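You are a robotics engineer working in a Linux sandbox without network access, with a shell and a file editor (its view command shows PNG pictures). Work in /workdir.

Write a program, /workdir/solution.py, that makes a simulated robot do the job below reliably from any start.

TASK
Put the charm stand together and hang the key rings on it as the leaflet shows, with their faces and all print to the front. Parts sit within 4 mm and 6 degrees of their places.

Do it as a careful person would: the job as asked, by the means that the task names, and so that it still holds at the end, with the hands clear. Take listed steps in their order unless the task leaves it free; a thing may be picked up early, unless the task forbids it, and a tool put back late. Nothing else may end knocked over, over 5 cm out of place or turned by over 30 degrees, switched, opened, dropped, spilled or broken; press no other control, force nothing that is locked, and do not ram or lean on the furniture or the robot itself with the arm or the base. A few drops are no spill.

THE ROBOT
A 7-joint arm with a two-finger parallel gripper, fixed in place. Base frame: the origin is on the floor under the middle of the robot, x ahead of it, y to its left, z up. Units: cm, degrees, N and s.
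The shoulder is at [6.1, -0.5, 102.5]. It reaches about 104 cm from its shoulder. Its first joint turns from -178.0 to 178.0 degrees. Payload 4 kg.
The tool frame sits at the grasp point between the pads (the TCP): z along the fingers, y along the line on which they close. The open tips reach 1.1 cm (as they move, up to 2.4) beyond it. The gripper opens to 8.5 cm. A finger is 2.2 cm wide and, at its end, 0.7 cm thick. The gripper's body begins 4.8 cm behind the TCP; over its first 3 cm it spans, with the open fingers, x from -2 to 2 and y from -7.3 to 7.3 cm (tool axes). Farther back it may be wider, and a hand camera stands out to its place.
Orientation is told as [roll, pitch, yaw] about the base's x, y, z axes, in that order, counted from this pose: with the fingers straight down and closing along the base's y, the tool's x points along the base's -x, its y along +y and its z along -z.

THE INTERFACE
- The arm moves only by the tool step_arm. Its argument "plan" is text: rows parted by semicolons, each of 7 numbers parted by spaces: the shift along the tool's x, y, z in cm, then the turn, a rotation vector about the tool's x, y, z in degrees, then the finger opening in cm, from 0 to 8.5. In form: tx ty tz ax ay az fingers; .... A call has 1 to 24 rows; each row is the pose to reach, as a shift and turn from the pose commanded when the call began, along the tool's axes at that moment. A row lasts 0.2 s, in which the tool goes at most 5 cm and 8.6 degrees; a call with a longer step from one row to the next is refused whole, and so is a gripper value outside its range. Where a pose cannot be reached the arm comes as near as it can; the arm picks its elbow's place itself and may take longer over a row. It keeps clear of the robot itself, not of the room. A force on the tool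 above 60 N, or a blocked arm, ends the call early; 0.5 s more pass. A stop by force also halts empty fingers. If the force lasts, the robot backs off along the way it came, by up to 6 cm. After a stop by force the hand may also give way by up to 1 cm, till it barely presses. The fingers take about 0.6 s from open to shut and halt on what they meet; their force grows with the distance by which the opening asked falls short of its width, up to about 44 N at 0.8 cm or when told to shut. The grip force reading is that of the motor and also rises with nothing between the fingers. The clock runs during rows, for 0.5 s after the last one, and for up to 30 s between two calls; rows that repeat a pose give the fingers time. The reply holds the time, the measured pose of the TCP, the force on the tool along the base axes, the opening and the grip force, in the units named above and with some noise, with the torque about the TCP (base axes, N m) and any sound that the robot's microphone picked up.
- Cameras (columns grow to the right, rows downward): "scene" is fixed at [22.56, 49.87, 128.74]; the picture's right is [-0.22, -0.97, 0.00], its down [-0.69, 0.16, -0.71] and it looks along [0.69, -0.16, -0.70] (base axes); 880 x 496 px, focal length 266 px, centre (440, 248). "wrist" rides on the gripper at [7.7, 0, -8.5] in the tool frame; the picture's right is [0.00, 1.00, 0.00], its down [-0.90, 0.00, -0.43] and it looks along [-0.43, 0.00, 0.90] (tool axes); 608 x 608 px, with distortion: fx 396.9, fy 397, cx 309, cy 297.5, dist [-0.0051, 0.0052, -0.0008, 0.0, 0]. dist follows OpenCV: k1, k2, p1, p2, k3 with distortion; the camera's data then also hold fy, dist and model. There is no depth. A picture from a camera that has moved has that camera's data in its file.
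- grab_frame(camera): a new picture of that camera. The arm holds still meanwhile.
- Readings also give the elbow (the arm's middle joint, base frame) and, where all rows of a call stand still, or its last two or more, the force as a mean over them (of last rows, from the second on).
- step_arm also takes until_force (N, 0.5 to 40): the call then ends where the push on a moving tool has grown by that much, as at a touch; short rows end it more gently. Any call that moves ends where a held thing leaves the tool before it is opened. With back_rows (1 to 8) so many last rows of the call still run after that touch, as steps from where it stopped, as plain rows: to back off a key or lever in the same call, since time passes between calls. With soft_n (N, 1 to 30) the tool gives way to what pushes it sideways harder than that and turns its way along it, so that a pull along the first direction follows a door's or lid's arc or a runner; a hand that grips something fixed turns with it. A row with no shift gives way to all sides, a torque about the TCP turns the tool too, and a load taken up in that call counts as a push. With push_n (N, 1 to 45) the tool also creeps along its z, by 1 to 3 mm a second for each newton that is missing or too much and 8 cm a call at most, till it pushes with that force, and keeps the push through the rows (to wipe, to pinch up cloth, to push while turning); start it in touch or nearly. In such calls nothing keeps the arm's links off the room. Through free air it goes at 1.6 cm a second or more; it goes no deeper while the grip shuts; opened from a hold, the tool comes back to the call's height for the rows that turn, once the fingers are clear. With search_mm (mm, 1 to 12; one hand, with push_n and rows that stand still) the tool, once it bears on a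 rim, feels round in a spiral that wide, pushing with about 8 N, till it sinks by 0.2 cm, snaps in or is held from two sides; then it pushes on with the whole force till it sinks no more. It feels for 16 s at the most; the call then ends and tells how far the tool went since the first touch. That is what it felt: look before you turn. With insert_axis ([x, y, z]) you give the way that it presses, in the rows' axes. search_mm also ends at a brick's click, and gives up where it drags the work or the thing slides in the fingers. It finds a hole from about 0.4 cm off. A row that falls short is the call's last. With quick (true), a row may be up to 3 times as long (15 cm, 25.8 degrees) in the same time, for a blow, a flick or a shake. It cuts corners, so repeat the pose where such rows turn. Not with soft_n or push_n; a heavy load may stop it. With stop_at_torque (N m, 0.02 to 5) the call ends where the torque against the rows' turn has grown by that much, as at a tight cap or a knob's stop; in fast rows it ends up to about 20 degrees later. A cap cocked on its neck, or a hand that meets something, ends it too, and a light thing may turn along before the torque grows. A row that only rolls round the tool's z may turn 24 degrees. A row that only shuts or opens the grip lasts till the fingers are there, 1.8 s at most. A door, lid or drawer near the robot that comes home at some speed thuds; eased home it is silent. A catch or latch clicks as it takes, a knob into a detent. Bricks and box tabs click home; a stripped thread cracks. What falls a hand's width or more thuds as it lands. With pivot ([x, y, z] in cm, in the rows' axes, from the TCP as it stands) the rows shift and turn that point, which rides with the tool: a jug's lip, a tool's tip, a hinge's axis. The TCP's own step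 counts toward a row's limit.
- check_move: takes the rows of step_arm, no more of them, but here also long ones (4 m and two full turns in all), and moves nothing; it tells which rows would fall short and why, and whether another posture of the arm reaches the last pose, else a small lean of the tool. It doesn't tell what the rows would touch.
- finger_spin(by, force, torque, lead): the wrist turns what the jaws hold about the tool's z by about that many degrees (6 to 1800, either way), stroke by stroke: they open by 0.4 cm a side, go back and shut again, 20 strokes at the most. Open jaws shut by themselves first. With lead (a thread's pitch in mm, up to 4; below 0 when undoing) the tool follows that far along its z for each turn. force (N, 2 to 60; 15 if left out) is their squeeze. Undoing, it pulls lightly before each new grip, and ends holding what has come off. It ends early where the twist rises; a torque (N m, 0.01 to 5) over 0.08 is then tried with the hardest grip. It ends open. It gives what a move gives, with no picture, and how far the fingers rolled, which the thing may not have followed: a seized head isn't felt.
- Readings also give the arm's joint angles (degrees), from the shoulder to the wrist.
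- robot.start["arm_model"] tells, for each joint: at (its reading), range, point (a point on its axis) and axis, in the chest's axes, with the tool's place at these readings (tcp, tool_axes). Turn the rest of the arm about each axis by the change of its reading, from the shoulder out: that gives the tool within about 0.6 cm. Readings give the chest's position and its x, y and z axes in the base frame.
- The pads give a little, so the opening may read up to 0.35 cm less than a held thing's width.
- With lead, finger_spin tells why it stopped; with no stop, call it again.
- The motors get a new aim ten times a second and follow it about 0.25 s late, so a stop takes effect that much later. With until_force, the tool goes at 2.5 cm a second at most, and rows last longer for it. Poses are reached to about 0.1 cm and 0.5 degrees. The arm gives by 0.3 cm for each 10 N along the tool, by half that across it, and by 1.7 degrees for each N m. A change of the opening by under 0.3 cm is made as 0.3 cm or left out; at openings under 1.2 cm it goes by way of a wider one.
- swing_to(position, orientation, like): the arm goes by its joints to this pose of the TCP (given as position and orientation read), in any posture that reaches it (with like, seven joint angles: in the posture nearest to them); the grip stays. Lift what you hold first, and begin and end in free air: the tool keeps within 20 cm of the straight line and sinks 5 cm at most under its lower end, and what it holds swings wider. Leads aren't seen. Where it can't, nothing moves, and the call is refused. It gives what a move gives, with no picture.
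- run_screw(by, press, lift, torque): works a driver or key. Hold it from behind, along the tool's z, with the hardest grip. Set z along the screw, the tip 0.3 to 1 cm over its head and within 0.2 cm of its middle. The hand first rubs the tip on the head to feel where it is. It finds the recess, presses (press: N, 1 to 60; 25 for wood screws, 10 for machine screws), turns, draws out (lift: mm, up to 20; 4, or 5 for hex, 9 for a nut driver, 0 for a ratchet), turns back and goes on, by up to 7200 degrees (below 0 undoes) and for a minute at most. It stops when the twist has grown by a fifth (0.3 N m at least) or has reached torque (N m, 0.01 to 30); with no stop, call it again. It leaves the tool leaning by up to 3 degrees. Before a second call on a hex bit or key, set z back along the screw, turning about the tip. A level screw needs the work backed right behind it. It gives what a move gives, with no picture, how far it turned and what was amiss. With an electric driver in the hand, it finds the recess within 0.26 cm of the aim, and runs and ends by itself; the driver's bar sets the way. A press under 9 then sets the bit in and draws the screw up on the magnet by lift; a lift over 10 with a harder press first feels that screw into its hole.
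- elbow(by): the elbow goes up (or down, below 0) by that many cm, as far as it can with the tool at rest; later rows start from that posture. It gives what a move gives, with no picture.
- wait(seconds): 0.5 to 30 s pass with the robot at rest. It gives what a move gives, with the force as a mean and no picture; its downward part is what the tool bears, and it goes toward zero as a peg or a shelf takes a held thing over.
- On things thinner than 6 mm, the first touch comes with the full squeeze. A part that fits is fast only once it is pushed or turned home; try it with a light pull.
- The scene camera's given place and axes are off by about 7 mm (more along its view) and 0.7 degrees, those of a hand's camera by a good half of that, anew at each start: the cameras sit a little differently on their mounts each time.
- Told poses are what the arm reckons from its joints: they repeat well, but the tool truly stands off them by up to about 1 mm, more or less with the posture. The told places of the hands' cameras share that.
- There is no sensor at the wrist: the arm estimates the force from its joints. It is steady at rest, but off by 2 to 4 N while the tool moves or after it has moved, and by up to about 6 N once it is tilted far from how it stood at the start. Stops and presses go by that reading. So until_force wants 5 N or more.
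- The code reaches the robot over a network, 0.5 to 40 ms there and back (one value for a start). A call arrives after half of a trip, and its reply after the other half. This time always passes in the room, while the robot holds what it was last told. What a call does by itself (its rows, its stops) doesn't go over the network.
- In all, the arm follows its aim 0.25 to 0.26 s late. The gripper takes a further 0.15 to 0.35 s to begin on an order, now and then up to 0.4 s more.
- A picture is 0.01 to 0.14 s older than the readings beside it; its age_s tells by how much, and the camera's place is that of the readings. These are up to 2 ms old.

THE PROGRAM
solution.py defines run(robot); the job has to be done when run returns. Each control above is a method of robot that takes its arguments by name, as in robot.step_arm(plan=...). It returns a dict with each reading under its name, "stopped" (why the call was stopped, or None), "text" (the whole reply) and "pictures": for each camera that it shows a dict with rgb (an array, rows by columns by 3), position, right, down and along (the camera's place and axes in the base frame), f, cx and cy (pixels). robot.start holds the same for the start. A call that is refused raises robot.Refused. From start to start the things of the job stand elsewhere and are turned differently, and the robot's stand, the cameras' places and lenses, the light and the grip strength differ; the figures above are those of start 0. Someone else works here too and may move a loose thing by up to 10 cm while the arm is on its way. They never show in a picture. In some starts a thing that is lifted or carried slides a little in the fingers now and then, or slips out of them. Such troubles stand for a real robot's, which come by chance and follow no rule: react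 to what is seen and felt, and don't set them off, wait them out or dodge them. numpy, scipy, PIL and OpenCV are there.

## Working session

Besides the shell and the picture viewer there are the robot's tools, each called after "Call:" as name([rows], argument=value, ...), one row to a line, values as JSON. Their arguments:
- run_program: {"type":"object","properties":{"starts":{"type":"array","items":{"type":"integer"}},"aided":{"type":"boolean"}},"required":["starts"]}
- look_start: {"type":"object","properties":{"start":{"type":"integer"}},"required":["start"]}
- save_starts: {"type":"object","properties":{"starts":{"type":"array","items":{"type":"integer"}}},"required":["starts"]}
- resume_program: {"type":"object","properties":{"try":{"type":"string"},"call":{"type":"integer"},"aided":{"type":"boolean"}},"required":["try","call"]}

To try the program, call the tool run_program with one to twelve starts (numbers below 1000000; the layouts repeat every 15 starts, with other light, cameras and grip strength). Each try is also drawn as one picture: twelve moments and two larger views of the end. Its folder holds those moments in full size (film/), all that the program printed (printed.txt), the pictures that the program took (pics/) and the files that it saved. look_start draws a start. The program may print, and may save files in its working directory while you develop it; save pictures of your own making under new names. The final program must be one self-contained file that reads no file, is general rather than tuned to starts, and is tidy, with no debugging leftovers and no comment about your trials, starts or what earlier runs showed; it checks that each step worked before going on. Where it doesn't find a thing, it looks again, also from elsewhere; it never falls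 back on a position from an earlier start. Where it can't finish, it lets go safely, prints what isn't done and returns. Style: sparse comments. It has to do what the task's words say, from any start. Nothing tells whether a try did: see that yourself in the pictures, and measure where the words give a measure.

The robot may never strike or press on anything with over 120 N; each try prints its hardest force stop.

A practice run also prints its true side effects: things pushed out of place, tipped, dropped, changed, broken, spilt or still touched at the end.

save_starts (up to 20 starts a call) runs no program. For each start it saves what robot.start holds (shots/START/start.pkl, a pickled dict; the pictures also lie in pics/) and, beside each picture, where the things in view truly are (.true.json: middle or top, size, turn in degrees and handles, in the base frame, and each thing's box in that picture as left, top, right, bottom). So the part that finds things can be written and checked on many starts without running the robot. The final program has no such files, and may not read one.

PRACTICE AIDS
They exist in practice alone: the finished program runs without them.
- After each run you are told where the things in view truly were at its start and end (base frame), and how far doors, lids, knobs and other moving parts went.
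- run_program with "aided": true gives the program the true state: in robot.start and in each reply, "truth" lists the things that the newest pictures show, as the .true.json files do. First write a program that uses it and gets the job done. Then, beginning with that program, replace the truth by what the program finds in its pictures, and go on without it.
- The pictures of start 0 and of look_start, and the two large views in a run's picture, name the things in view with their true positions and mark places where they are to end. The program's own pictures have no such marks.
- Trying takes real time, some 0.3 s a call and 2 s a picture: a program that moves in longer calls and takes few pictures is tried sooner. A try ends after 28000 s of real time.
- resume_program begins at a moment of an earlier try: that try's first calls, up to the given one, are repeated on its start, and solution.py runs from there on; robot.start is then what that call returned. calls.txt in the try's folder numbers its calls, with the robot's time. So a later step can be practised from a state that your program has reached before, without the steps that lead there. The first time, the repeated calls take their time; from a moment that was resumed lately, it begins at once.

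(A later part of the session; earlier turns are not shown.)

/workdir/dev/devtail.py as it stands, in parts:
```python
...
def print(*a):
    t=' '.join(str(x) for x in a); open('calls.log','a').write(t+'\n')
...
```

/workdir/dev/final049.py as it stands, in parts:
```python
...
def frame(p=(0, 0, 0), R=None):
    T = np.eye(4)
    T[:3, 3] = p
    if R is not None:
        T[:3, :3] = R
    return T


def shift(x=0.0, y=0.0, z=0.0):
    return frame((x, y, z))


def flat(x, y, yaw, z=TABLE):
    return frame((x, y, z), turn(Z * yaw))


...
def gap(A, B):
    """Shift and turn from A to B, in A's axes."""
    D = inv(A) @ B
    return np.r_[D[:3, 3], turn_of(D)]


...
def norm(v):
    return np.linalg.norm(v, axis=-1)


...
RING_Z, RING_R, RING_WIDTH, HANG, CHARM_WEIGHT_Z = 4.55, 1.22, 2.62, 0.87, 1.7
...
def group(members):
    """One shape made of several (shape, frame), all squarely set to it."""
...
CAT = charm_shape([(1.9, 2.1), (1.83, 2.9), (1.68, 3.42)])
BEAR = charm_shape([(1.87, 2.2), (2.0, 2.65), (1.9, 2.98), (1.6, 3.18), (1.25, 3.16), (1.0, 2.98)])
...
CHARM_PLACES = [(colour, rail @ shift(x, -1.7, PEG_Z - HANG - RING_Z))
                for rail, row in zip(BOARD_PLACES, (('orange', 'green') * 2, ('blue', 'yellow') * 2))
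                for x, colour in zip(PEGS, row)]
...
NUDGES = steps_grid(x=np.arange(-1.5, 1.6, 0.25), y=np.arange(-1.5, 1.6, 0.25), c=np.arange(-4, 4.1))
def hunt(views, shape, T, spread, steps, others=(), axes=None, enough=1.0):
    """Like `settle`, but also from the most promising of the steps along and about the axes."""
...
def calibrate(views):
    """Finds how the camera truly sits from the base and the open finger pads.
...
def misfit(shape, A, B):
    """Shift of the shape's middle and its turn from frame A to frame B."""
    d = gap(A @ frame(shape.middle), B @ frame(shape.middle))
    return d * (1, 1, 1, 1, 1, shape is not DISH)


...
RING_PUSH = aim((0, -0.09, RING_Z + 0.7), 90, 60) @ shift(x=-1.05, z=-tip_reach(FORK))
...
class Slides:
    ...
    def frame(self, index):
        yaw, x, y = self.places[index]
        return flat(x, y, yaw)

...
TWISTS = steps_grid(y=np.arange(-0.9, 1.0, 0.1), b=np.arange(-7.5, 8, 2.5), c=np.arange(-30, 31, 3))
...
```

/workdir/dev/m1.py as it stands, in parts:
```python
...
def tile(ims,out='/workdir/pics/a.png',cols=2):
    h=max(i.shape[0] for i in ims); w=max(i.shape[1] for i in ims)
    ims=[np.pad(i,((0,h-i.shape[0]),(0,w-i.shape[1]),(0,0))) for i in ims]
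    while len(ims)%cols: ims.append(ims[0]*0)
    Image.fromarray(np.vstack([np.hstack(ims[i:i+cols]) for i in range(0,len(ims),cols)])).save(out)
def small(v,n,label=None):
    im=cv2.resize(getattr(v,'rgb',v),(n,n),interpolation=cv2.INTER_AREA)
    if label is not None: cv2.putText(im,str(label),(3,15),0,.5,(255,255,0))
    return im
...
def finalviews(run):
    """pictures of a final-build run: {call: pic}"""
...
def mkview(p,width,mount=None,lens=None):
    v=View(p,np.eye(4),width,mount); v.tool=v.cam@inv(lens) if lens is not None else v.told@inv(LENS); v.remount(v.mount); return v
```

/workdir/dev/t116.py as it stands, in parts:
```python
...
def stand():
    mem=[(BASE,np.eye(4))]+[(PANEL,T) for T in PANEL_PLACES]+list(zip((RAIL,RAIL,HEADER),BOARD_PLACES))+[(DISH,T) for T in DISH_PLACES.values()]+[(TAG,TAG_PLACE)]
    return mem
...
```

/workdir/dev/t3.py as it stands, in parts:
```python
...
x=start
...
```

Call:
run_program(starts=[212,213,214,215,216,217,218,219,220,221,222,223])

```text
start 212: the program ran to its end; ended at 686 s after 467 calls; force stops 0; side effects: none; picture: runs/049_start212/film.png
truly, at the start (base frame, cm): slotted stand base middle [66.0, 36.2, 75.2], turned -162.0 degrees; stepped side panel middle [73.7, 17.1, 85.4], turned -44.0 degrees; stepped side panel middle [79.1, 11.8, 85.4], turned -44.0 degrees; peg rail middle [45.9, 48.0, 76.1], turned 42.0 degrees; peg rail middle [41.9, 52.5, 76.1], turned 42.0 degrees; header sign middle [37.0, 58.0, 78.4], turned 42.0 degrees; price tag middle [60.1, 1.7, 76.5], turned -59.0 degrees; pink clay dish middle [92.6, 8.0, 75.1], turned 76.0 degrees; green clay dish middle [81.3, -1.3, 75.1], turned -35.0 degrees; orange cat key ring middle [37.6, 19.2,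 77.3], turned -30.0 degrees; green cat key ring middle [53.8, 10.0, 77.3], turned -30.0 degrees; orange cat key ring middle [43.0, 16.2, 77.3], turned -30.0 degrees; green cat key ring middle [48.4, 13.1, 77.3], turned -30.0 degrees; blue bear key ring middle [46.0, 21.4, 77.3], turned -30.0 degrees; yellow bear key ring middle [51.4, 18.3, 77.3], turned -30.0 degrees; blue bear key ring middle [56.8, 15.3, 77.3], turned -30.0 degrees
truly, at the end (base frame, cm): slotted stand base middle [61.0, 35.5, 75.2], turned -22.0 degrees; stepped side panel middle [72.5, 34.0, 85.4], turned -22.0 degrees; stepped side panel middle [51.8, 42.6, 85.4], turned -22.0 degrees; peg rail middle [62.0, 38.0, 95.1], turned -22.0 degrees; peg rail middle [60.5, 34.3, 86.3], turned -22.0 degrees; header sign middle [63.5, 41.6, 97.5], turned -22.0 degrees; price tag middle [58.5, 29.4, 77.5], turned -22.0 degrees; pink clay dish middle [53.2, 32.8, 77.0], turned 113.0 degrees; green clay dish middle [64.7, 28.1, 77.0], turned 2.0 degrees; orange cat key ring middle [62.7, 33.0, 84.4], turned -23.0 degrees; green cat key ring middle [67.3, 31.0, 84.4], turned -22.0 degrees; orange cat key ring middle [53.4, 36.7, 84.4], turned -23.0 degrees; green cat key ring middle [58.1, 34.8, 84.4], turned -23.0 degrees; blue bear key ring middle [54.9, 40.6, 93.2], turned -23.0 degrees; yellow bear key ring middle [59.5, 38.6, 93.2], turned -23.0 degrees; blue bear key ring middle [64.2, 36.7, 93.2], turned -23.0 degrees
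The stand is built and the key rings are hung.

start 213: the program ran to its end; ended at 772 s after 510 calls; force stops 0; side effects: none; picture: runs/049_start213/film.png
truly, at the start (base frame, cm): slotted stand base middle [56.7, 32.2, 75.2], turned 162.0 degrees; stepped side panel middle [76.2, 17.2, 85.4], turned -43.0 degrees; stepped side panel middle [81.7, 12.0, 85.4], turned -43.0 degrees; peg rail middle [35.5, 42.3, 76.1], turned 41.0 degrees; peg rail middle [31.5, 46.8, 76.1], turned 41.0 degrees; header sign middle [26.7, 52.3, 78.4], turned 41.0 degrees; price tag middle [68.2, 2.9, 76.5], turned -17.0 degrees; pink clay dish middle [58.6, -5.3, 75.1], turned 91.0 degrees; green clay dish middle [76.1, -4.4, 75.1], turned 163.0 degrees; orange cat key ring middle [37.2, 18.7, 77.3], turned -55.0 degrees; green cat key ring middle [47.8, 3.4, 77.3], turned -55.0 degrees; orange cat key ring middle [40.7, 13.6, 77.3], turned -55.0 degrees; green cat key ring middle [44.2, 8.5, 77.3], turned -55.0 degrees; blue bear key ring middle [45.7, 17.0, 77.3], turned -55.0 degrees; yellow bear key ring middle [49.2, 11.9, 77.3], turned -55.0 degrees; blue bear key ring middle [52.7, 6.8, 77.3], turned -55.0 degrees
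truly, at the end (base frame, cm): slotted stand base middle [56.8, 32.5, 75.2], turned -20.0 degrees; stepped side panel middle [68.4, 31.5, 85.4], turned -20.0 degrees; stepped side panel middle [47.4, 39.2, 85.4], turned -20.0 degrees; peg rail middle [57.8, 35.1, 95.1], turned -20.0 degrees; peg rail middle [56.4, 31.3, 86.3], turned -20.0 degrees; header sign middle [59.1, 38.8, 97.5], turned -20.0 degrees; price tag middle [54.6, 26.3, 77.5], turned -20.0 degrees; pink clay dish middle [49.1, 29.6, 77.0], turned 129.0 degrees; green clay dish middle [60.9, 25.3, 77.0], turned -169.0 degrees; orange cat key ring middle [49.1, 33.6, 84.4], turned -22.0 degrees; green cat key ring middle [63.3, 28.2, 84.4], turned -19.0 degrees; orange cat key ring middle [58.6, 30.0, 84.4], turned -21.0 degrees; green cat key ring middle [53.8, 31.8, 84.4], turned -21.0 degrees; blue bear key ring middle [59.9, 33.8, 93.2], turned -20.0 degrees; yellow bear key ring middle [64.6, 32.1, 93.2], turned -20.0 degrees; blue bear key ring middle [50.5, 37.2, 93.2], turned -21.0 degrees
The stand is built and the key rings are hung.

start 214: the program ran to its end; ended at 706 s after 484 calls; force stops 0; side effects: none; picture: runs/049_start214/film.png
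truly, at the start (base frame, cm): slotted stand base middle [66.1, 30.3, 75.2], turned 40.0 degrees; stepped side panel middle [81.0, 14.9, 85.4], turned -17.0 degrees; stepped side panel middle [88.2, 12.7, 85.4], turned -17.0 degrees; peg rail middle [42.5, 33.9, 76.1], turned 48.0 degrees; peg rail middle [38.0, 37.9, 76.1], turned 48.0 degrees; header sign middle [32.5, 42.8, 78.4], turned 48.0 degrees; price tag middle [75.6, -2.4, 76.5], turned -77.0 degrees; pink clay dish middle [67.7, 6.2, 75.1], turned -79.0 degrees; green clay dish middle [79.6, -16.0, 75.1], turned 131.0 degrees; orange cat key ring middle [42.6, 11.9, 77.3], turned -47.0 degrees; green cat key ring middle [55.4, -1.6, 77.3], turned -47.0 degrees; orange cat key ring middle [46.9, 7.4, 77.3], turned -47.0 degrees; green cat key ring middle [51.1, 2.9, 77.3], turned -47.0 degrees; blue bear key ring middle [51.2, 11.5, 77.3], turned -47.0 degrees; yellow bear key ring middle [55.5, 7.0, 77.3], turned -47.0 degrees; blue bear key ring middle [59.7, 2.5, 77.3], turned -47.0 degrees
truly, at the end (base frame, cm): slotted stand base middle [66.4, 32.4, 75.2], turned -20.0 degrees; stepped side panel middle [77.9, 31.4, 85.4], turned -20.0 degrees; stepped side panel middle [56.8, 39.0, 85.4], turned -20.0 degrees; peg rail middle [67.3, 34.9, 95.1], turned -20.0 degrees; peg rail middle [65.9, 31.2, 86.3], turned -20.0 degrees; header sign middle [68.6, 38.6, 97.5], turned -20.0 degrees; price tag middle [64.2, 26.1, 77.5], turned -20.0 degrees; pink clay dish middle [58.7, 29.4, 77.0], turned -71.0 degrees; green clay dish middle [70.4, 25.1, 77.0], turned 177.0 degrees; orange cat key ring middle [68.2, 29.9, 84.4], turned -19.0 degrees; green cat key ring middle [72.9, 28.2, 84.4], turned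 -20.0 degrees; orange cat key ring middle [58.7, 33.2, 84.4], turned -21.0 degrees; green cat key ring middle [63.5, 31.5, 84.4], turned -22.0 degrees; blue bear key ring middle [60.1, 36.9, 93.2], turned -22.0 degrees; yellow bear key ring middle [64.7, 35.4, 93.2], turned -20.0 degrees; blue bear key ring middle [69.4, 33.7, 93.2], turned -20.0 degrees
The stand is built and the key rings are hung.

start 215: the program ran to its end; ended at 694 s after 474 calls; force stops 0; side effects: none; picture: runs/049_start215/film.png
truly, at the start (base frame, cm): slotted stand base middle [63.7, 38.6, 75.2], turned -28.0 degrees; stepped side panel middle [82.3, 22.7, 85.4], turned -20.0 degrees; stepped side panel middle [89.4, 20.2, 85.4], turned -20.0 degrees; peg rail middle [40.5, 43.8, 76.1], turned 49.0 degrees; peg rail middle [36.0, 47.8, 76.1], turned 49.0 degrees; header sign middle [30.5, 52.6, 78.4], turned 49.0 degrees; price tag middle [70.6, 15.5, 76.5], turned -58.0 degrees; pink clay dish middle [63.3, 11.8, 75.1], turned -65.0 degrees; green clay dish middle [74.7, -6.3, 75.1], turned 152.0 degrees; orange cat key ring middle [38.2, 30.1, 77.3], turned -49.0 degrees; green cat key ring middle [50.4, 16.1, 77.3], turned -49.0 degrees; orange cat key ring middle [42.2, 25.4, 77.3], turned -49.0 degrees; green cat key ring middle [46.3, 20.7, 77.3], turned -49.0 degrees; blue bear key ring middle [46.8, 29.4, 77.3], turned -49.0 degrees; yellow bear key ring middle [50.8, 24.7, 77.3], turned -49.0 degrees; blue bear key ring middle [54.9, 20.0, 77.3], turned -49.0 degrees
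truly, at the end (base frame, cm): slotted stand base middle [63.7, 38.6, 75.2], turned -14.0 degrees; stepped side panel middle [75.3, 38.9, 85.4], turned -14.0 degrees; stepped side panel middle [53.5, 44.2, 85.4], turned -14.0 degrees; peg rail middle [64.3, 41.3, 95.1], turned -14.0 degrees; peg rail middle [63.4, 37.4, 86.3], turned -14.0 degrees; header sign middle [65.2, 45.1, 97.5], turned -14.0 degrees; price tag middle [62.2, 32.2, 77.5], turned -14.0 degrees; pink clay dish middle [56.3, 34.8, 77.0], turned -21.0 degrees; green clay dish middle [68.6, 31.9, 77.0], turned -157.0 degrees; orange cat key ring middle [56.0, 38.7, 84.4], turned -14.0 degrees; green cat key ring middle [60.9, 37.7, 84.4], turned -13.0 degrees; orange cat key ring middle [65.8, 36.3, 84.4], turned -13.0 degrees; green cat key ring middle [70.5, 35.1, 84.4], turned -14.0 degrees; blue bear key ring middle [66.6, 40.2, 93.2], turned -14.0 degrees; yellow bear key ring middle [61.7, 41.4, 93.2], turned -15.0 degrees; blue bear key ring middle [56.9, 42.6, 93.2], turned -15.0 degrees
The stand is built and the key rings are hung.

start 216: the program ran to its end; ended at 681 s after 470 calls; force stops 0; side effects: none; picture: runs/049_start216/film.png
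truly, at the start (base frame, cm): slotted stand base middle [70.3, 33.5, 75.2], turned 53.0 degrees; stepped side panel middle [83.2, 15.2, 85.4], turned -57.0 degrees; stepped side panel middle [87.4, 8.8, 85.4], turned -57.0 degrees; peg rail middle [41.4, 36.5, 76.1], turned 31.0 degrees; peg rail middle [38.3, 41.7, 76.1], turned 31.0 degrees; header sign middle [34.6, 48.0, 78.4], turned 31.0 degrees; price tag middle [72.2, 9.2, 76.5], turned -22.0 degrees; pink clay dish middle [78.0, -12.5, 75.1], turned -81.0 degrees; green clay dish middle [69.6, -4.1, 75.1], turned 40.0 degrees; orange cat key ring middle [44.2, 25.3, 77.3], turned -61.0 degrees; green cat key ring middle [53.2, 9.0, 77.3], turned -61.0 degrees; orange cat key ring middle [47.2, 19.8, 77.3], turned -61.0 degrees; green cat key ring middle [50.2, 14.4, 77.3], turned -61.0 degrees; blue bear key ring middle [52.4, 22.7, 77.3], turned -61.0 degrees; yellow bear key ring middle [55.4, 17.3, 77.3], turned -61.0 degrees; blue bear key ring middle [58.4, 11.9, 77.3], turned -61.0 degrees
truly, at the end (base frame, cm): slotted stand base middle [69.3, 33.4, 75.2], turned -12.0 degrees; stepped side panel middle [80.9, 34.1, 85.4], turned -12.0 degrees; stepped side panel middle [59.0, 38.7, 85.4], turned -12.0 degrees; peg rail middle [69.8, 36.1, 95.1], turned -12.0 degrees; peg rail middle [69.0, 32.2, 86.3], turned -12.0 degrees; header sign middle [70.6, 39.9, 97.5], turned -12.0 degrees; price tag middle [67.9, 27.0, 77.5], turned -12.0 degrees; pink clay dish middle [62.1, 29.3, 77.0], turned -34.0 degrees; green clay dish middle [74.3, 26.8, 77.0], turned 88.0 degrees; orange cat key ring middle [61.6, 33.3, 84.4], turned -11.0 degrees; green cat key ring middle [66.5, 32.3, 84.4], turned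 -11.0 degrees; orange cat key ring middle [71.5, 31.2, 84.4], turned -10.0 degrees; green cat key ring middle [76.2, 30.2, 84.4], turned -14.0 degrees; blue bear key ring middle [72.1, 35.2, 93.2], turned -13.0 degrees; yellow bear key ring middle [77.0, 34.2, 93.2], turned -12.0 degrees; blue bear key ring middle [62.5, 37.1, 93.2], turned -15.0 degrees
The stand is built and the key rings are hung.

start 217: the program ran to its end; ended at 776 s after 524 calls; force stops 0; side effects: none; picture: runs/049_start217/film.png
truly, at the start (base frame, cm): slotted stand base middle [68.8, 32.1, 75.2], turned -49.0 degrees; stepped side panel middle [82.6, 15.4, 85.4], turned -41.0 degrees; stepped side panel middle [88.3, 10.3, 85.4], turned -41.0 degrees; peg rail middle [40.6, 40.1, 76.1], turned 46.0 degrees; peg rail middle [36.3, 44.3, 76.1], turned 46.0 degrees; header sign middle [31.1, 49.4, 78.4], turned 46.0 degrees; price tag middle [75.0, 3.8, 76.5], turned -37.0 degrees; pink clay dish middle [83.5, -1.2, 75.1], turned 68.0 degrees; green clay dish middle [63.6, -0.9, 75.1], turned -90.0 degrees; orange cat key ring middle [43.6, 25.3, 77.3], turned -55.0 degrees; green cat key ring middle [54.2, 10.1, 77.3], turned -55.0 degrees; orange cat key ring middle [47.1, 20.3, 77.3], turned -55.0 degrees; green cat key ring middle [50.6, 15.2, 77.3], turned -55.0 degrees; blue bear key ring middle [52.0, 23.7, 77.3], turned -55.0 degrees; yellow bear key ring middle [55.6, 18.6, 77.3], turned -55.0 degrees; blue bear key ring middle [59.1, 13.5, 77.3], turned -55.0 degrees
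truly, at the end (base frame, cm): slotted stand base middle [66.7, 36.3, 75.2], turned -14.0 degrees; stepped side panel middle [78.3, 36.5, 85.4], turned -14.0 degrees; stepped side panel middle [56.6, 41.9, 85.4], turned -14.0 degrees; peg rail middle [67.3, 38.9, 95.1], turned -14.0 degrees; peg rail middle [66.4, 35.0, 86.3], turned -14.0 degrees; header sign middle [68.3, 42.7, 97.5], turned -14.0 degrees; price tag middle [65.1, 29.9, 77.5], turned -14.0 degrees; pink clay dish middle [59.3, 32.5, 77.0], turned 128.0 degrees; green clay dish middle [71.3, 29.5, 77.0], turned -41.0 degrees; orange cat key ring middle [59.0, 36.5, 84.4], turned -14.0 degrees; green cat key ring middle [63.8, 35.2, 84.4], turned -13.0 degrees; orange cat key ring middle [68.7, 34.1, 84.4], turned -14.0 degrees; green cat key ring middle [73.6, 32.8, 84.4], turned -14.0 degrees; blue bear key ring middle [69.6, 37.8, 93.2], turned -15.0 degrees; yellow bear key ring middle [64.7, 39.0, 93.2], turned -16.0 degrees; blue bear key ring middle [60.0, 40.4, 93.2], turned -17.0 degrees
The stand is built and the key rings are hung.

start 218: the program ran to its end; ended at 704 s after 492 calls; force stops 0; side effects: none; picture: runs/049_start218/film.png
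truly, at the start (base frame, cm): slotted stand base middle [65.7, 33.1, 75.2], turned -44.0 degrees; stepped side panel middle [76.6, 17.6, 85.4], turned -39.0 degrees; stepped side panel middle [82.4, 12.8, 85.4], turned -39.0 degrees; peg rail middle [52.6, 49.9, 76.1], turned 47.0 degrees; peg rail middle [48.2, 53.9, 76.1], turned 47.0 degrees; header sign middle [42.8, 58.9, 78.4], turned 47.0 degrees; price tag middle [72.3, 6.3, 76.5], turned -12.0 degrees; pink clay dish middle [67.7, -5.0, 75.1], turned 126.0 degrees; green clay dish middle [101.3, 13.1, 75.1], turned -131.0 degrees; orange cat key ring middle [43.4, 20.7, 77.3], turned -35.0 degrees; green cat key ring middle [58.5, 9.9, 77.3], turned -35.0 degrees; orange cat key ring middle [48.4, 17.1, 77.3], turned -35.0 degrees; green cat key ring middle [53.5, 13.5, 77.3], turned -35.0 degrees; blue bear key ring middle [51.9, 22.0, 77.3], turned -35.0 degrees; yellow bear key ring middle [56.9, 18.4, 77.3], turned -35.0 degrees; blue bear key ring middle [62.0, 14.8, 77.3], turned -35.0 degrees
truly, at the end (base frame, cm): slotted stand base middle [61.8, 32.0, 75.2], turned -30.0 degrees; stepped side panel middle [73.0, 28.9, 85.4], turned -30.0 degrees; stepped side panel middle [53.7, 40.2, 85.4], turned -30.0 degrees; peg rail middle [63.2, 34.3, 95.1], turned -30.0 degrees; peg rail middle [61.2, 30.9, 86.3], turned -30.0 degrees; header sign middle [65.1, 37.7, 97.5], turned -30.0 degrees; price tag middle [58.6, 26.3, 77.5], turned -30.0 degrees; pink clay dish middle [53.7, 30.5, 77.0], turned 154.0 degrees; green clay dish middle [64.5, 24.2, 77.0], turned -87.0 degrees; orange cat key ring middle [63.1, 29.1, 84.4], turned -32.0 degrees; green cat key ring middle [67.4, 26.7, 84.4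], turned -31.0 degrees; orange cat key ring middle [54.4, 34.3, 84.4], turned -32.0 degrees; green cat key ring middle [58.8, 31.8, 84.4], turned -33.0 degrees; blue bear key ring middle [56.4, 37.7, 93.2], turned -31.0 degrees; yellow bear key ring middle [60.7, 35.2, 93.2], turned -31.0 degrees; blue bear key ring middle [65.1, 32.8, 93.2], turned -31.0 degrees
The stand is built and the key rings are hung.

start 219: the program ran to its end; ended at 832 s after 547 calls; force stops 0; side effects: none; picture: runs/049_start219/film.png
truly, at the start (base frame, cm): slotted stand base middle [56.2, 38.9, 75.2], turned -3.0 degrees; stepped side panel middle [75.0, 25.1, 85.4], turned -48.0 degrees; stepped side panel middle [80.1, 19.4, 85.4], turned -48.0 degrees; peg rail middle [33.8, 46.8, 76.1], turned 44.0 degrees; peg rail middle [29.6, 51.2, 76.1], turned 44.0 degrees; header sign middle [24.6, 56.5, 78.4], turned 44.0 degrees; price tag middle [61.6, 8.7, 76.5], turned -23.0 degrees; pink clay dish middle [70.5, -6.5, 75.1], turned 152.0 degrees; green clay dish middle [82.9, 8.2, 75.1], turned -160.0 degrees; orange cat key ring middle [26.8, 26.3, 77.3], turned -48.0 degrees; green cat key ring middle [39.2, 12.5, 77.3], turned -48.0 degrees; orange cat key ring middle [30.9, 21.7, 77.3], turned -48.0 degrees; green cat key ring middle [35.1, 17.1, 77.3], turned -48.0 degrees; blue bear key ring middle [35.4, 25.7, 77.3], turned -48.0 degrees; yellow bear key ring middle [39.5, 21.1, 77.3], turned -48.0 degrees; blue bear key ring middle [43.7, 16.5, 77.3], turned -48.0 degrees
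truly, at the end (base frame, cm): slotted stand base middle [56.4, 39.3, 75.2], turned -2.0 degrees; stepped side panel middle [67.7, 41.9, 85.4], turned -2.0 degrees; stepped side panel middle [45.3, 42.7, 85.4], turned -2.0 degrees; peg rail middle [56.5, 42.0, 95.1], turned -2.0 degrees; peg rail middle [56.4, 38.0, 86.3], turned -2.0 degrees; header sign middle [56.6, 45.9, 97.5], turned -2.0 degrees; price tag middle [56.2, 32.7, 77.5], turned -1.0 degrees; pink clay dish middle [49.9, 34.1, 77.0], turned -149.0 degrees; green clay dish middle [62.4, 33.6, 77.0], turned -95.0 degrees; orange cat key ring middle [48.8, 38.0, 84.4], turned -3.0 degrees; green cat key ring middle [53.8, 37.7, 84.4], turned -3.0 degrees; orange cat key ring middle [58.8, 37.5, 84.4], turned -1.0 degrees; green cat key ring middle [63.9, 37.2, 84.4], turned 0.0 degrees; blue bear key ring middle [58.9, 41.5, 93.2], turned -3.0 degrees; yellow bear key ring middle [63.9, 41.4, 93.2], turned -3.0 degrees; blue bear key ring middle [48.9, 41.9, 93.2], turned -3.0 degrees
Trouble: the load slipped out of the fingers.
The stand is built and the key rings are hung.

start 220: the program ran to its end; ended at 766 s after 534 calls; force stops 0; side effects: none; picture: runs/049_start220/film.png
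truly, at the start (base frame, cm): slotted stand base middle [66.3, 41.8, 75.2], turned 166.0 degrees; stepped side panel middle [82.4, 21.9, 85.4], turned -77.0 degrees; stepped side panel middle [84.1, 14.5, 85.4], turned -77.0 degrees; peg rail middle [44.3, 49.8, 76.1], turned 43.0 degrees; peg rail middle [40.3, 54.2, 76.1], turned 43.0 degrees; header sign middle [35.3, 59.5, 78.4], turned 43.0 degrees; price tag middle [73.0, 7.7, 76.5], turned -62.0 degrees; pink clay dish middle [67.0, 0.7, 75.1], turned -153.0 degrees; green clay dish middle [76.8, -6.2, 75.1], turned 99.0 degrees; orange cat key ring middle [44.2, 24.4, 77.3], turned -47.0 degrees; green cat key ring middle [56.9, 10.8, 77.3], turned -47.0 degrees; orange cat key ring middle [48.4, 19.9, 77.3], turned -47.0 degrees; green cat key ring middle [52.7, 15.3, 77.3], turned -47.0 degrees; blue bear key ring middle [52.8, 24.0, 77.3], turned -47.0 degrees; yellow bear key ring middle [57.0, 19.4, 77.3], turned -47.0 degrees; blue bear key ring middle [61.3, 14.9, 77.3], turned -47.0 degrees
truly, at the end (base frame, cm): slotted stand base middle [63.8, 39.8, 75.2], turned -12.0 degrees; stepped side panel middle [75.4, 40.5, 85.4], turned -12.0 degrees; stepped side panel middle [53.5, 45.1, 85.4], turned -12.0 degrees; peg rail middle [64.3, 42.5, 95.1], turned -12.0 degrees; peg rail middle [63.5, 38.6, 86.3], turned -12.0 degrees; header sign middle [65.1, 46.3, 97.5], turned -12.0 degrees; price tag middle [62.5, 33.4, 77.5], turned -12.0 degrees; pink clay dish middle [56.5, 35.7, 77.0], turned -106.0 degrees; green clay dish middle [68.8, 33.2, 77.0], turned 150.0 degrees; orange cat key ring middle [65.8, 37.6, 84.4], turned -14.0 degrees; green cat key ring middle [70.7, 36.6, 84.4],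 turned -13.0 degrees; orange cat key ring middle [56.0, 39.6, 84.4], turned -14.0 degrees; green cat key ring middle [61.0, 38.7, 84.4], turned -12.0 degrees; blue bear key ring middle [56.8, 43.5, 93.2], turned -14.0 degrees; yellow bear key ring middle [61.8, 42.8, 93.2], turned -13.0 degrees; blue bear key ring middle [66.8, 41.5, 93.2], turned -15.0 degrees
The stand is built and the key rings are hung.

start 221: the program ran to its end; ended at 704 s after 495 calls; force stops 0; side effects: none; picture: runs/049_start221/film.png
truly, at the start (base frame, cm): slotted stand base middle [62.3, 33.5, 75.2], turned 133.0 degrees; stepped side panel middle [86.0, 31.3, 85.4], turned -48.0 degrees; stepped side panel middle [91.0, 25.6, 85.4], turned -48.0 degrees; peg rail middle [39.9, 43.3, 76.1], turned 21.0 degrees; peg rail middle [37.7, 48.8, 76.1], turned 21.0 degrees; header sign middle [35.0, 55.7, 78.4], turned 21.0 degrees; price tag middle [78.1, 19.9, 76.5], turned -70.0 degrees; pink clay dish middle [72.9, 8.9, 75.1], turned -91.0 degrees; green clay dish middle [74.6, -7.4, 75.1], turned -120.0 degrees; orange cat key ring middle [45.0, 24.1, 77.3], turned -53.0 degrees; green cat key ring middle [56.2, 9.3, 77.3], turned -53.0 degrees; orange cat key ring middle [48.7, 19.2, 77.3], turned -53.0 degrees; green cat key ring middle [52.5, 14.2, 77.3], turned -53.0 degrees; blue bear key ring middle [53.5, 22.8, 77.3], turned -53.0 degrees; yellow bear key ring middle [57.3, 17.8, 77.3], turned -53.0 degrees; blue bear key ring middle [61.0, 12.9, 77.3], turned -53.0 degrees
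truly, at the end (base frame, cm): slotted stand base middle [65.3, 38.3, 75.2], turned -15.0 degrees; stepped side panel middle [76.9, 38.2, 85.4], turned -15.0 degrees; stepped side panel middle [55.3, 44.1, 85.4], turned -15.0 degrees; peg rail middle [66.0, 40.8, 95.1], turned -15.0 degrees; peg rail middle [65.0, 37.0, 86.3], turned -15.0 degrees; header sign middle [67.1, 44.6, 97.5], turned -15.0 degrees; price tag middle [63.6, 31.9, 77.5], turned -15.0 degrees; pink clay dish middle [57.8, 34.7, 77.0], turned -49.0 degrees; green clay dish middle [70.0, 31.4, 77.0], turned -72.0 degrees; orange cat key ring middle [57.6, 38.6, 84.4], turned -16.0 degrees; green cat key ring middle [62.4, 37.2, 84.4], turned -18.0 degrees; orange cat key ring middle [67.3, 35.9, 84.4], turned -15.0 degrees; green cat key ring middle [72.1, 34.7, 84.4], turned -16.0 degrees; blue bear key ring middle [58.6, 42.3, 93.2], turned -19.0 degrees; yellow bear key ring middle [63.6, 41.1, 93.2], turned -19.0 degrees; blue bear key ring middle [68.3, 39.8, 93.2], turned -18.0 degrees
The stand is built and the key rings are hung.

start 222: the program ran to its end; ended at 713 s after 498 calls; force stops 0; side effects: none; picture: runs/049_start222/film.png
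truly, at the start (base frame, cm): slotted stand base middle [65.3, 41.8, 75.2], turned -49.0 degrees; stepped side panel middle [74.8, 20.4, 85.4], turned -26.0 degrees; stepped side panel middle [81.6, 17.0, 85.4], turned -26.0 degrees; peg rail middle [46.1, 48.1, 76.1], turned 48.0 degrees; peg rail middle [41.7, 52.2, 76.1], turned 48.0 degrees; header sign middle [36.3, 57.1, 78.4], turned 48.0 degrees; price tag middle [69.3, 9.0, 76.5], turned -6.0 degrees; pink clay dish middle [76.3, -2.0, 75.1], turned -163.0 degrees; green clay dish middle [53.7, 29.6, 75.1], turned 95.0 degrees; orange cat key ring middle [34.2, 24.1, 77.3], turned -37.0 degrees; green cat key ring middle [49.1, 12.9, 77.3], turned -37.0 degrees; orange cat key ring middle [39.1, 20.4, 77.3], turned -37.0 degrees; green cat key ring middle [44.1, 16.6, 77.3], turned -37.0 degrees; blue bear key ring middle [42.8, 25.1, 77.3], turned -37.0 degrees; yellow bear key ring middle [47.7, 21.4, 77.3], turned -37.0 degrees; blue bear key ring middle [52.7, 17.7, 77.3], turned -37.0 degrees
truly, at the end (base frame, cm): slotted stand base middle [62.3, 40.9, 75.2], turned -14.0 degrees; stepped side panel middle [74.0, 41.1, 85.4], turned -14.0 degrees; stepped side panel middle [52.2, 46.6, 85.4], turned -14.0 degrees; peg rail middle [63.0, 43.6, 95.1], turned -14.0 degrees; peg rail middle [62.0, 39.7, 86.3], turned -14.0 degrees; header sign middle [64.0, 47.4, 97.5], turned -14.0 degrees; price tag middle [60.8, 34.5, 77.5], turned -14.0 degrees; pink clay dish middle [54.9, 37.2, 77.0], turned -121.0 degrees; green clay dish middle [67.1, 34.1, 77.0], turned 160.0 degrees; orange cat key ring middle [64.4, 38.7, 84.4], turned -14.0 degrees; green cat key ring middle [59.6, 39.8, 84.4],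 turned -16.0 degrees; orange cat key ring middle [54.7, 41.0, 84.4], turned -16.0 degrees; green cat key ring middle [69.3, 37.4, 84.4], turned -12.0 degrees; blue bear key ring middle [65.3, 42.5, 93.2], turned -14.0 degrees; yellow bear key ring middle [60.4, 43.8, 93.2], turned -17.0 degrees; blue bear key ring middle [55.5, 44.9, 93.2], turned -15.0 degrees
The stand is built and the key rings are hung.

start 223: the program ran to its end; ended at 679 s after 477 calls; force stops 0; side effects: none; picture: runs/049_start223/film.png
truly, at the start (base frame, cm): slotted stand base middle [71.5, 28.0, 75.2], turned -127.0 degrees; stepped side panel middle [75.6, 6.4, 85.4], turned -42.0 degrees; stepped side panel middle [81.2, 1.3, 85.4], turned -42.0 degrees; peg rail middle [48.4, 34.0, 76.1], turned 51.0 degrees; peg rail middle [43.8, 37.8, 76.1], turned 51.0 degrees; header sign middle [38.1, 42.4, 78.4], turned 51.0 degrees; price tag middle [70.0, -8.8, 76.5], turned -51.0 degrees; pink clay dish middle [73.8, -18.7, 75.1], turned -19.0 degrees; green clay dish middle [89.3, -4.4, 75.1], turned 52.0 degrees; orange cat key ring middle [41.0, 12.5, 77.3], turned -43.0 degrees; green cat key ring middle [54.6, -0.2, 77.3], turned -43.0 degrees; orange cat key ring middle [45.6, 8.2, 77.3], turned -43.0 degrees; green cat key ring middle [50.1, 4.0, 77.3], turned -43.0 degrees; blue bear key ring middle [49.7, 12.6, 77.3], turned -43.0 degrees; yellow bear key ring middle [54.2, 8.4, 77.3], turned -43.0 degrees; blue bear key ring middle [58.7, 4.1, 77.3], turned -43.0 degrees
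truly, at the end (base frame, cm): slotted stand base middle [65.3, 26.3, 75.2], turned -32.0 degrees; stepped side panel middle [76.4, 22.9, 85.4], turned -32.0 degrees; stepped side panel middle [57.4, 34.7, 85.4], turned -32.0 degrees; peg rail middle [66.7, 28.6, 95.1], turned -32.0 degrees; peg rail middle [64.6, 25.2, 86.3], turned -32.0 degrees; header sign middle [68.8, 31.9, 97.5], turned -32.0 degrees; price tag middle [61.9, 20.7, 77.5], turned -32.0 degrees; pink clay dish middle [57.1, 24.9, 77.0], turned 8.0 degrees; green clay dish middle [67.8, 18.3, 77.0], turned 82.0 degrees; orange cat key ring middle [66.5, 23.3, 84.4], turned -33.0 degrees; green cat key ring middle [70.8, 20.8, 84.4], turned -32.0 degrees; orange cat key ring middle [58.0, 28.6, 84.4], turned -35.0 degrees; green cat key ring middle [62.3, 26.0, 84.4], turned -34.0 degrees; blue bear key ring middle [68.7, 26.9, 93.2], turned -31.0 degrees; yellow bear key ring middle [64.3, 29.5, 93.2], turned -34.0 degrees; blue bear key ring middle [60.2, 32.0, 93.2], turned -34.0 degrees
The stand is built and the key rings are hung.
```

```bash
cd /workdir && ls runs/049_start212 && cat > dev/t123.py <<'E'
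import numpy as np,sys
D={
212:"61.0 35.5 -22|72.5 34.0;51.8 42.6;62.0 38.0;60.5 34.3;63.5 41.6;58.5 29.4;53.2 32.8;64.7 28.1|62.7 33.0 -23;67.3 31.0 -22;53.4 36.7 -23;58.1 34.8 -23;54.9 40.6 -23;59.5 38.6 -23;64.2 36.7 -23",
213:"56.8 32.5 -20|68.4 31.5;47.4 39.2;57.8 35.1;56.4 31.3;59.1 38.8;54.6 26.3;49.1 29.6;60.9 25.3|49.1 33.6 -22;63.3 28.2 -19;58.6 30.0 -21;53.8 31.8 -21;59.9 33.8 -20;64.6 32.1 -20;50.5 37.2 -21",
214:"66.4 32.4 -20|77.9 31.4;56.8 39.0;67.3 34.9;65.9 31.2;68.6 38.6;64.2 26.1;58.7 29.4;70.4 25.1|68.2 29.9 -19;72.9 28.2 -20;58.7 33.2 -21;63.5 31.5 -22;60.1 36.9 -22;64.7 35.4 -20;69.4 33.7 -20",
215:"63.7 38.6 -14|75.3 38.9;53.5 44.2;64.3 41.3;63.4 37.4;65.2 45.1;62.2 32.2;56.3 34.8;68.6 31.9|56.0 38.7 -14;60.9 37.7 -13;65.8 36.3 -13;70.5 35.1 -14;66.6 40.2 -14;61.7 41.4 -15;56.9 42.6 -15",
216:"69.3 33.4 -12|80.9 34.1;59.0 38.7;69.8 36.1;69.0 32.2;70.6 39.9;67.9 27.0;62.1 29.3;74.3 26.8|61.6 33.3 -11;66.5 32.3 -11;71.5 31.2 -10;76.2 30.2 -14;72.1 35.2 -13;77.0 34.2 -12;62.5 37.1 -15",
217:"66.7 36.3 -14|78.3 36.5;56.6 41.9;67.3 38.9;66.4 35.0;68.3 42.7;65.1 29.9;59.3 32.5;71.3 29.5|59.0 36.5 -14;63.8 35.2 -13;68.7 34.1 -14;73.6 32.8 -14;69.6 37.8 -15;64.7 39.0 -16;60.0 40.4 -17",
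218:"61.8 32.0 -30|73.0 28.9;53.7 40.2;63.2 34.3;61.2 30.9;65.1 37.7;58.6 26.3;53.7 30.5;64.5 24.2|63.1 29.1 -32;67.4 26.7 -31;54.4 34.3 -32;58.8 31.8 -33;56.4 37.7 -31;60.7 35.2 -31;65.1 32.8 -31",
219:"56.4 39.3 -2|67.7 41.9;45.3 42.7;56.5 42.0;56.4 38.0;56.6 45.9;56.2 32.7;49.9 34.1;62.4 33.6|48.8 38.0 -3;53.8 37.7 -3;58.8 37.5 -1;63.9 37.2 0;58.9 41.5 -3;63.9 41.4 -3;48.9 41.9 -3",
220:"63.8 39.8 -12|75.4 40.5;53.5 45.1;64.3 42.5;63.5 38.6;65.1 46.3;62.5 33.4;56.5 35.7;68.8 33.2|65.8 37.6 -14;70.7 36.6 -13;56.0 39.6 -14;61.0 38.7 -12;56.8 43.5 -14;61.8 42.8 -13;66.8 41.5 -15",
221:"65.3 38.3 -15|76.9 38.2;55.3 44.1;66.0 40.8;65.0 37.0;67.1 44.6;63.6 31.9;57.8 34.7;70.0 31.4|57.6 38.6 -16;62.4 37.2 -18;67.3 35.9 -15;72.1 34.7 -16;58.6 42.3 -19;63.6 41.1 -19;68.3 39.8 -18",
222:"62.3 40.9 -14|74.0 41.1;52.2 46.6;63.0 43.6;62.0 39.7;64.0 47.4;60.8 34.5;54.9 37.2;67.1 34.1|64.4 38.7 -14;59.6 39.8 -16;54.7 41.0 -16;69.3 37.4 -12;65.3 42.5 -14;60.4 43.8 -17;55.5 44.9 -15",
223:"65.3 26.3 -32|76.4 22.9;57.4 34.7;66.7 28.6;64.6 25.2;68.8 31.9;61.9 20.7;57.1 24.9;67.8 18.3|66.5 23.3 -33;70.8 20.8 -32;58.0 28.6 -35;62.3 26.0 -34;68.7 26.9 -31;64.3 29.5 -34;60.2 32.0 -34",
}
def go(D):
  for k,s in D.items():
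    b,p,c=s.split('|'); b=np.array(b.split(),float)
    p=np.array([x.split() for x in p.split(';')],float); c=np.array([x.split() for x in c.split(';')],float)
    d=p[0]-p[1]; d=d*np.sign(d[0]); a=np.arctan2(d[1],d[0]); R=np.array([[np.cos(a),-np.sin(a)],[np.sin(a),np.cos(a)]])
    P=(p-b[:2])@R; C=(c[:,:2]-b[:2])@R
    P[:2]=P[:2][np.argsort(-P[:2,0])]; P[2:4]=P[2:4][np.argsort(-P[2:4,1])]
    want=np.array([[11.2,3],[-11.2,3],[0,2.65],[0,-1.35],[0,6.7],[0,-6.6],[-6.2,-5.5],[6.2,-5.5]])
    cx=np.array([[-7.5,2.5],[-2.5,7.5]]*3+[[-7.5,2.5]])[[0,1,0,1,0,1,0]]
    ex=np.abs(C[:,:1]-cx).min(1); ey=C[:,1]-np.array([-1.67]*4+[2.33]*3)
    print(k,'parts',np.linalg.norm(P-want,axis=1).max().round(2),'rings',np.hypot(ex,ey).round(2),'yaw',np.abs(c[:,2]-np.degrees(a)).max().round(1))
if __name__=='__main__': go(D)
E
python3 dev/t123.py
```

```text
calls.txt
film
film.png
pics
printed.txt
solution.py
212 parts 0.11 rings [0.03 0.08 0.14 0.13 0.1  0.09 0.01] yaw 0.6
213 parts 0.2 rings [0.12 0.15 0.08 0.08 0.06 0.04 0.09] yaw 1.9
214 parts 0.13 rings [0.08 0.09 0.19 0.18 0.24 0.14 0.15] yaw 2.2
215 parts 0.21 rings [0.05 0.13 0.11 0.14 0.11 0.13 0.07] yaw 1.3
216 parts 0.12 rings [0.02 0.02 0.11 0.1  0.13 0.13 0.14] yaw 3.1
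217 parts 0.1 rings [0.02 0.11 0.03 0.07 0.18 0.21 0.03] yaw 3.0
218 parts 0.15 rings [0.2  0.08 0.1  0.02 0.15 0.14 0.06] yaw 2.7
219 parts 0.13 rings [0.11 0.05 0.06 0.18 0.09 0.09 0.09] yaw 2.0
220 parts 0.12 rings [0.12 0.1  0.16 0.02 0.18 0.21 0.1 ] yaw 3.1
221 parts 0.17 rings [0.07 0.16 0.13 0.01 0.24 0.14 0.09] yaw 3.7
222 parts 0.14 rings [0.09 0.16 0.14 0.14 0.05 0.05 0.14] yaw 2.8
223 parts 0.15 rings [0.27 0.12 0.24 0.2  0.08 0.14 0.24] yaw 3.2
```

View /workdir/runs/049_start219/film.png

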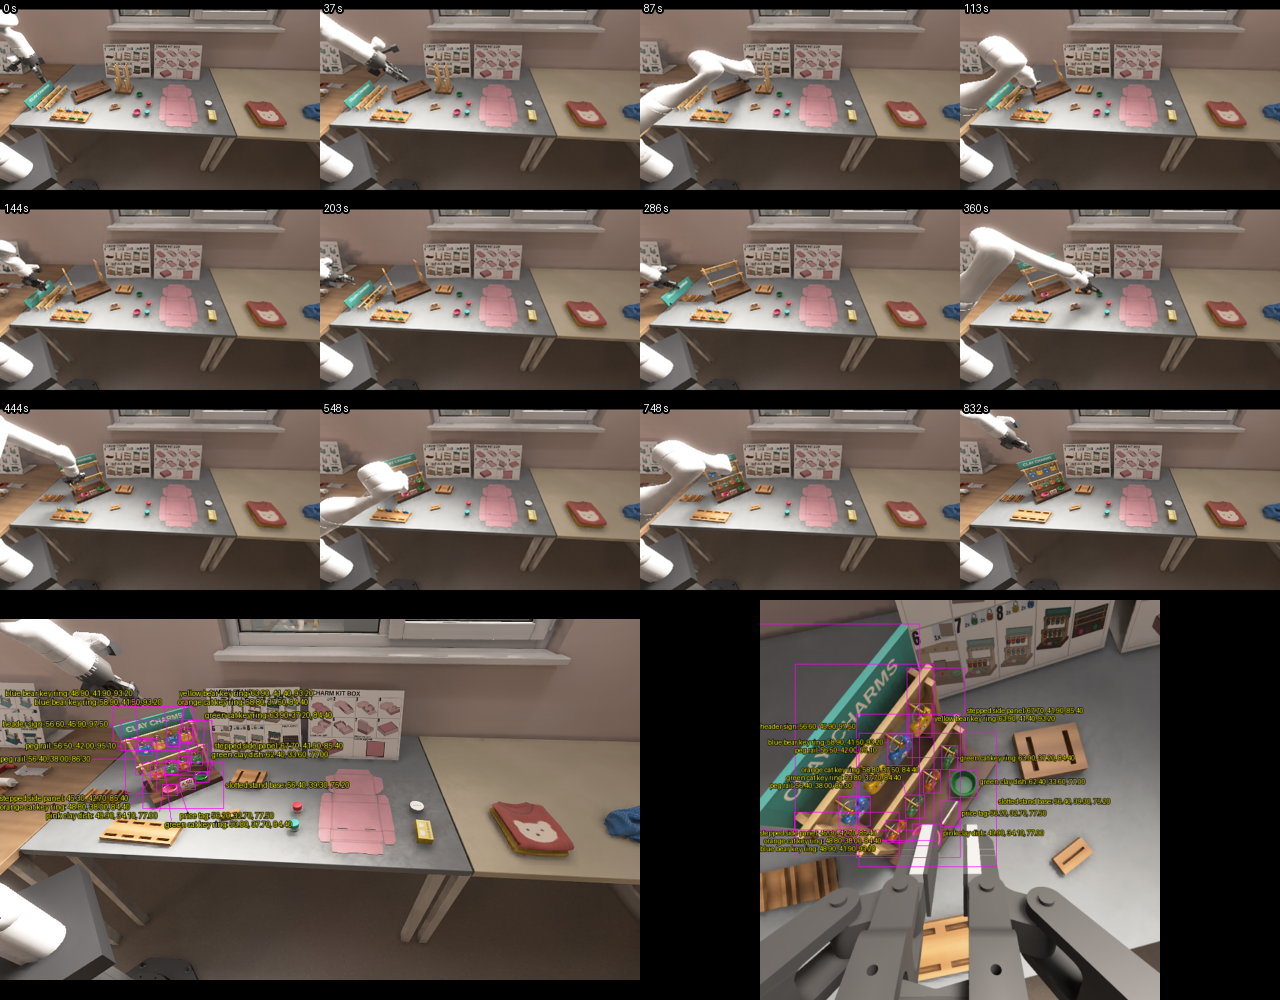

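```bash
cd /workdir && cat dev/t116.py | head -40; grep -n -i "left the\|thud\|slip" runs/049_start*/calls.txt | cut -c1-220 | head; ls runs/049_start219/pics | tail -4; head -c 600 runs/049_start219/calls.txt
```

```text
from m1 import *
def stand():
    mem=[(BASE,np.eye(4))]+[(PANEL,T) for T in PANEL_PLACES]+list(zip((RAIL,RAIL,HEADER),BOARD_PLACES))+[(DISH,T) for T in DISH_PLACES.values()]+[(TAG,TAG_PLACE)]
    return mem
def meas(run,ks,B,k,width=1.3,scale=3):
    P=finalviews(run); mount,lens=pickle.load(open(f'/workdir/dev/data/{run}_cal.pkl','rb'))
    mem=stand(); W=group(mem); ims=[]
    for c in ks:
        v=mkview(P[c],width,mount,lens)
        shapes=[CAT]*4+[BEAR]*4
        T,fit=hunt([v],W,B,(0.7,0.7,0.1,0.1,0.1,2),NUDGES,(),frame(B[:3,3]),0.58)
        place=CHARM_PLACES[k][1]; S=shapes[k]
        others=[(T@U,s.boxes) for s,U in mem]+[(T@p,s.boxes) for i,((_,p),s) in enumerate(zip(CHARM_PLACES,shapes)) if i!=k and (i<4 or k>3)]
        U0=T@place@shift(y=-0.3)
        U,f2=hunt([v],S,U0,(0.08,0.4,0.02,0.4,2,8),TWISTS,others,U0@shift(z=RING_Z+RING_R),0.78)
        U3,f3=hunt([v],S,U0,(0.08,0.4,0.02,0.4,2,8),TWISTS,others,U0@shift(z=RING_Z+RING_R),1.1)
        print(c,'base',gap(B,T).round(2),round(fit.share,2),'charm',misfit(S,T@place,U).round(2),round(f2.share,2),round(f2.snugness,2),'full',misfit(S,T@place,U3).round(2),round(f3.share,2),round(f3.snugness,2),'tool',gap(T@place@shift(y=-3.5)@RING_PUSH,v.tool).round(2))
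        im=draw(v,[(W,T),(S,U,others)],scale); u=v.project(carry(U,Z*3))*scale
        u=np.clip(u,260,608*scale-260).astype(int)
        ims.append(im[u[1]-260:u[1]+260,u[0]-260:u[0]+260])
    return ims
if __name__=='__main__':
    ims=meas('046_start200',[278,284,290],flat(63.6,38.7,-14),0)
    P=finalviews('046_start207'); print(sorted(P)[-16:]); print(open('/workdir/runs/046_start207/calls.txt').read().split('\n')[-52:])
    tile(ims,cols=3)
585_wrist.json
585_wrist.png
588_wrist.json
588_wrist.png
1 2.1 s step_arm
2 9.5 s swing_to
3 9.6 s check_move
4 11.7 s step_arm
5 11.7 s grab_frame
6 11.8 s check_move
7 14.4 s step_arm
8 14.4 s grab_frame
9 14.5 s check_move
10 17.4 s step_arm
11 17.5 s grab_frame
12 17.5 s check_move
13 20.3 s step_arm
14 20.3 s grab_frame
15 20.4 s check_move
16 23.0 s step_arm
17 23.0 s grab_frame
18 37.0 s grab_frame
19 55.4 s check_move
20 55.5 s check_move
21 59.4 s step_arm
22 59.4 s grab_frame
23 63.3 s step_arm
24 64.8 s step_arm
25 67.3 s step_arm
26 67.3 s grab_frame
27 68.8 s check_move
28 71.8 s step_arm
29 71.9 s grab_frame
30 75.4 s step_arm
31 75.5 
```

```bash
cd /workdir && cat dev/t115.py | head -30; grep -n "def finalviews" -A14 dev/m1.py; grep -n "def mkview" -A10 dev/m1.py; grep -n "def tile" -A14 dev/m1.py; awk '$2>138 && $2<215' runs/049_start219/calls.txt | grep -v check_move | tr '\n' ';' | cut -c1-900
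```

```text
from m1 import *
run=sys.argv[1]
P=finalviews(run); ks=sorted(P)
V=[mkview(P[k],8.5) for k in ks[:5]]
mount,lens=calibrate(V); print(gap(np.eye(4),mount).round(2))
pickle.dump((mount,lens),open(f'/workdir/dev/data/{run}_cal.pkl','wb'))
116:def finalviews(run):
117-    """pictures of a final-build run: {call: pic}"""
118-    d='/workdir/runs/'+run
119-    calls=[int(l.split()[0]) for l in open(d+'/calls.txt') if 'grab_frame' in l]
120-    fs=sorted(glob.glob(d+'/pics/*_wrist.png'))[1:]
121-    assert len(fs)==len(calls),(len(fs),len(calls))
122-    out={}
123-    for c,f in zip(calls,fs):
124-        p=json.load(open(f[:-3]+'json')); p['rgb']=np.array(Image.open(f).convert('RGB')); out[c]=p
125-    return out
126-def mkview(p,width,mount=None,lens=None):
127-    v=View(p,np.eye(4),width,mount); v.tool=v.cam@inv(lens) if lens is not None else v.told@inv(LENS); v.remount(v.mount); return v
126:def mkview(p,width,mount=None,lens=None):
127-    v=View(p,np.eye(4),width,mount); v.tool=v.cam@inv(lens) if lens is not None else v.told@inv(LENS); v.remount(v.mount); return v
35:def tile(ims,out='/workdir/pics/a.png',cols=2):
36-    h=max(i.shape[0] for i in ims); w=max(i.shape[1] for i in ims)
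37-    ims=[np.pad(i,((0,h-i.shape[0]),(0,w-i.shape[1]),(0,0))) for i in ims]
38-    while len(ims)%cols: ims.append(ims[0]*0)
39-    Image.fromarray(np.vstack([np.hstack(ims[i:i+cols]) for i in range(0,len(ims),cols)])).save(out)
40-def small(v,n,label=None):
41-    im=cv2.resize(getattr(v,'rgb',v),(n,n),interpolation=cv2.INTER_AREA)
42-    if label is not None: cv2.putText(im,str(label),(3,15),0,.5,(255,255,0))
43-    return im
44-def getlog(run): return pickle.load(open(glob.glob(f'/workdir/runs/{run}*/log.pkl')[0],'rb'))
45-def logviews(run,mount=None,lens=None):
46-    L=getlog(run); out={}; last=L[0][2]
47-    for i,(n,k,r) in enumerate(L):
48-        if n=='grab_frame' and k['camera']=='wrist':
49-            v=View(r['pictures']['wrist'],tool_frame(last),last['width'],mount); v.truth=r.get('truth'); out[i]=v
74 139.3 s swing_to;77 143.5 s step_arm;78 143.6 s grab_frame;79 147.5 s step_arm;80 149.2 s step_arm;81 151.7 s step_arm;82 151.7 s grab_frame;84 159.2 s step_arm;85 164.1 s step_arm;87 167.9 s step_arm;88 167.9 s grab_frame;90 171.0 s step_arm;91 171.0 s grab_frame;93 173.1 s step_arm;94 173.1 s grab_frame;97 206.4 s step_arm;98 206.5 s grab_frame;99 210.3 s step_arm;100 211.8 s step_arm;101 214.4 s step_arm;102 214.4 s grab_frame;
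```

```bash
cd /workdir && cat > dev/t124.py <<'E'
from m1 import *
from t116 import stand
import t123
def go(prefix,D):
  ims=[]
  for s,txt in D.items():
    run=f'{prefix}_start{s}'
    P=finalviews(run); ks=sorted(P)
    mount,lens=calibrate([mkview(P[k],8.5) for k in ks[:5]])
    B=flat(*map(float,txt.split('|')[0].split()))
    mem=stand(); W=group(mem); shapes=[CAT]*4+[BEAR]*4; out=[]
    for k in (5,7):
        place=CHARM_PLACES[k][1]; S=BEAR
        c=[c for c in ks if norm(gap(B@place@shift(y=-3.5)@RING_PUSH,mkview(P[c],1.3,mount,lens).tool)[:3])<1][-1]
        v=mkview(P[c],1.3,mount,lens)
        T,fit=hunt([v],W,B,(0.7,0.7,0.1,0.1,0.1,2),NUDGES,(),frame(B[:3,3]),0.58)
        others=[(T@U,s_.boxes) for s_,U in mem]+[(T@p,s_.boxes) for i,((_,p),s_) in enumerate(zip(CHARM_PLACES,shapes)) if i!=k]
        U0=T@place@shift(y=-0.3)
        U,f=hunt([v],S,U0,(0.1,0.4,0.03,0.4,5,8),TWISTS,others,U0@shift(z=CHARM_WEIGHT_Z),0.8)
        m=misfit(S,T@place,U); out.append(f'{norm(m[:3]):.2f}cm {norm(m[3:]):.1f}deg fit {f.share:.2f}')
        if k==5: ims.append(small(np.array(P[c]['rgb'][:456,76:532]),330,s))
    print(s,out,flush=True)
  tile(ims,cols=4)
if __name__=='__main__': go('049',t123.D)
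E
cd dev && python3 t124.py
```

```text
212 ['0.13cm 2.1deg fit 0.84', '0.05cm 1.3deg fit 0.86']
213 ['0.17cm 2.7deg fit 0.85', '0.13cm 1.3deg fit 0.83']
214 ['0.12cm 1.9deg fit 0.84', '0.14cm 2.2deg fit 0.82']
215 ['0.16cm 2.3deg fit 0.86', '0.06cm 1.3deg fit 0.86']
216 ['0.11cm 2.2deg fit 0.81', '0.10cm 2.8deg fit 0.83']
217 ['0.18cm 3.3deg fit 0.87', '0.10cm 1.5deg fit 0.85']
218 ['0.13cm 2.3deg fit 0.89', '0.14cm 2.2deg fit 0.89']
219 ['0.17cm 1.8deg fit 0.81', '0.08cm 2.3deg fit 0.86']
220 ['0.18cm 2.3deg fit 0.81', '0.09cm 3.1deg fit 0.80']
221 ['0.05cm 3.2deg fit 0.87', '0.20cm 4.1deg fit 0.84']
222 ['0.13cm 3.6deg fit 0.87', '0.08cm 1.6deg fit 0.85']
223 ['0.14cm 2.9deg fit 0.91', '0.17cm 2.8deg fit 0.90']
```

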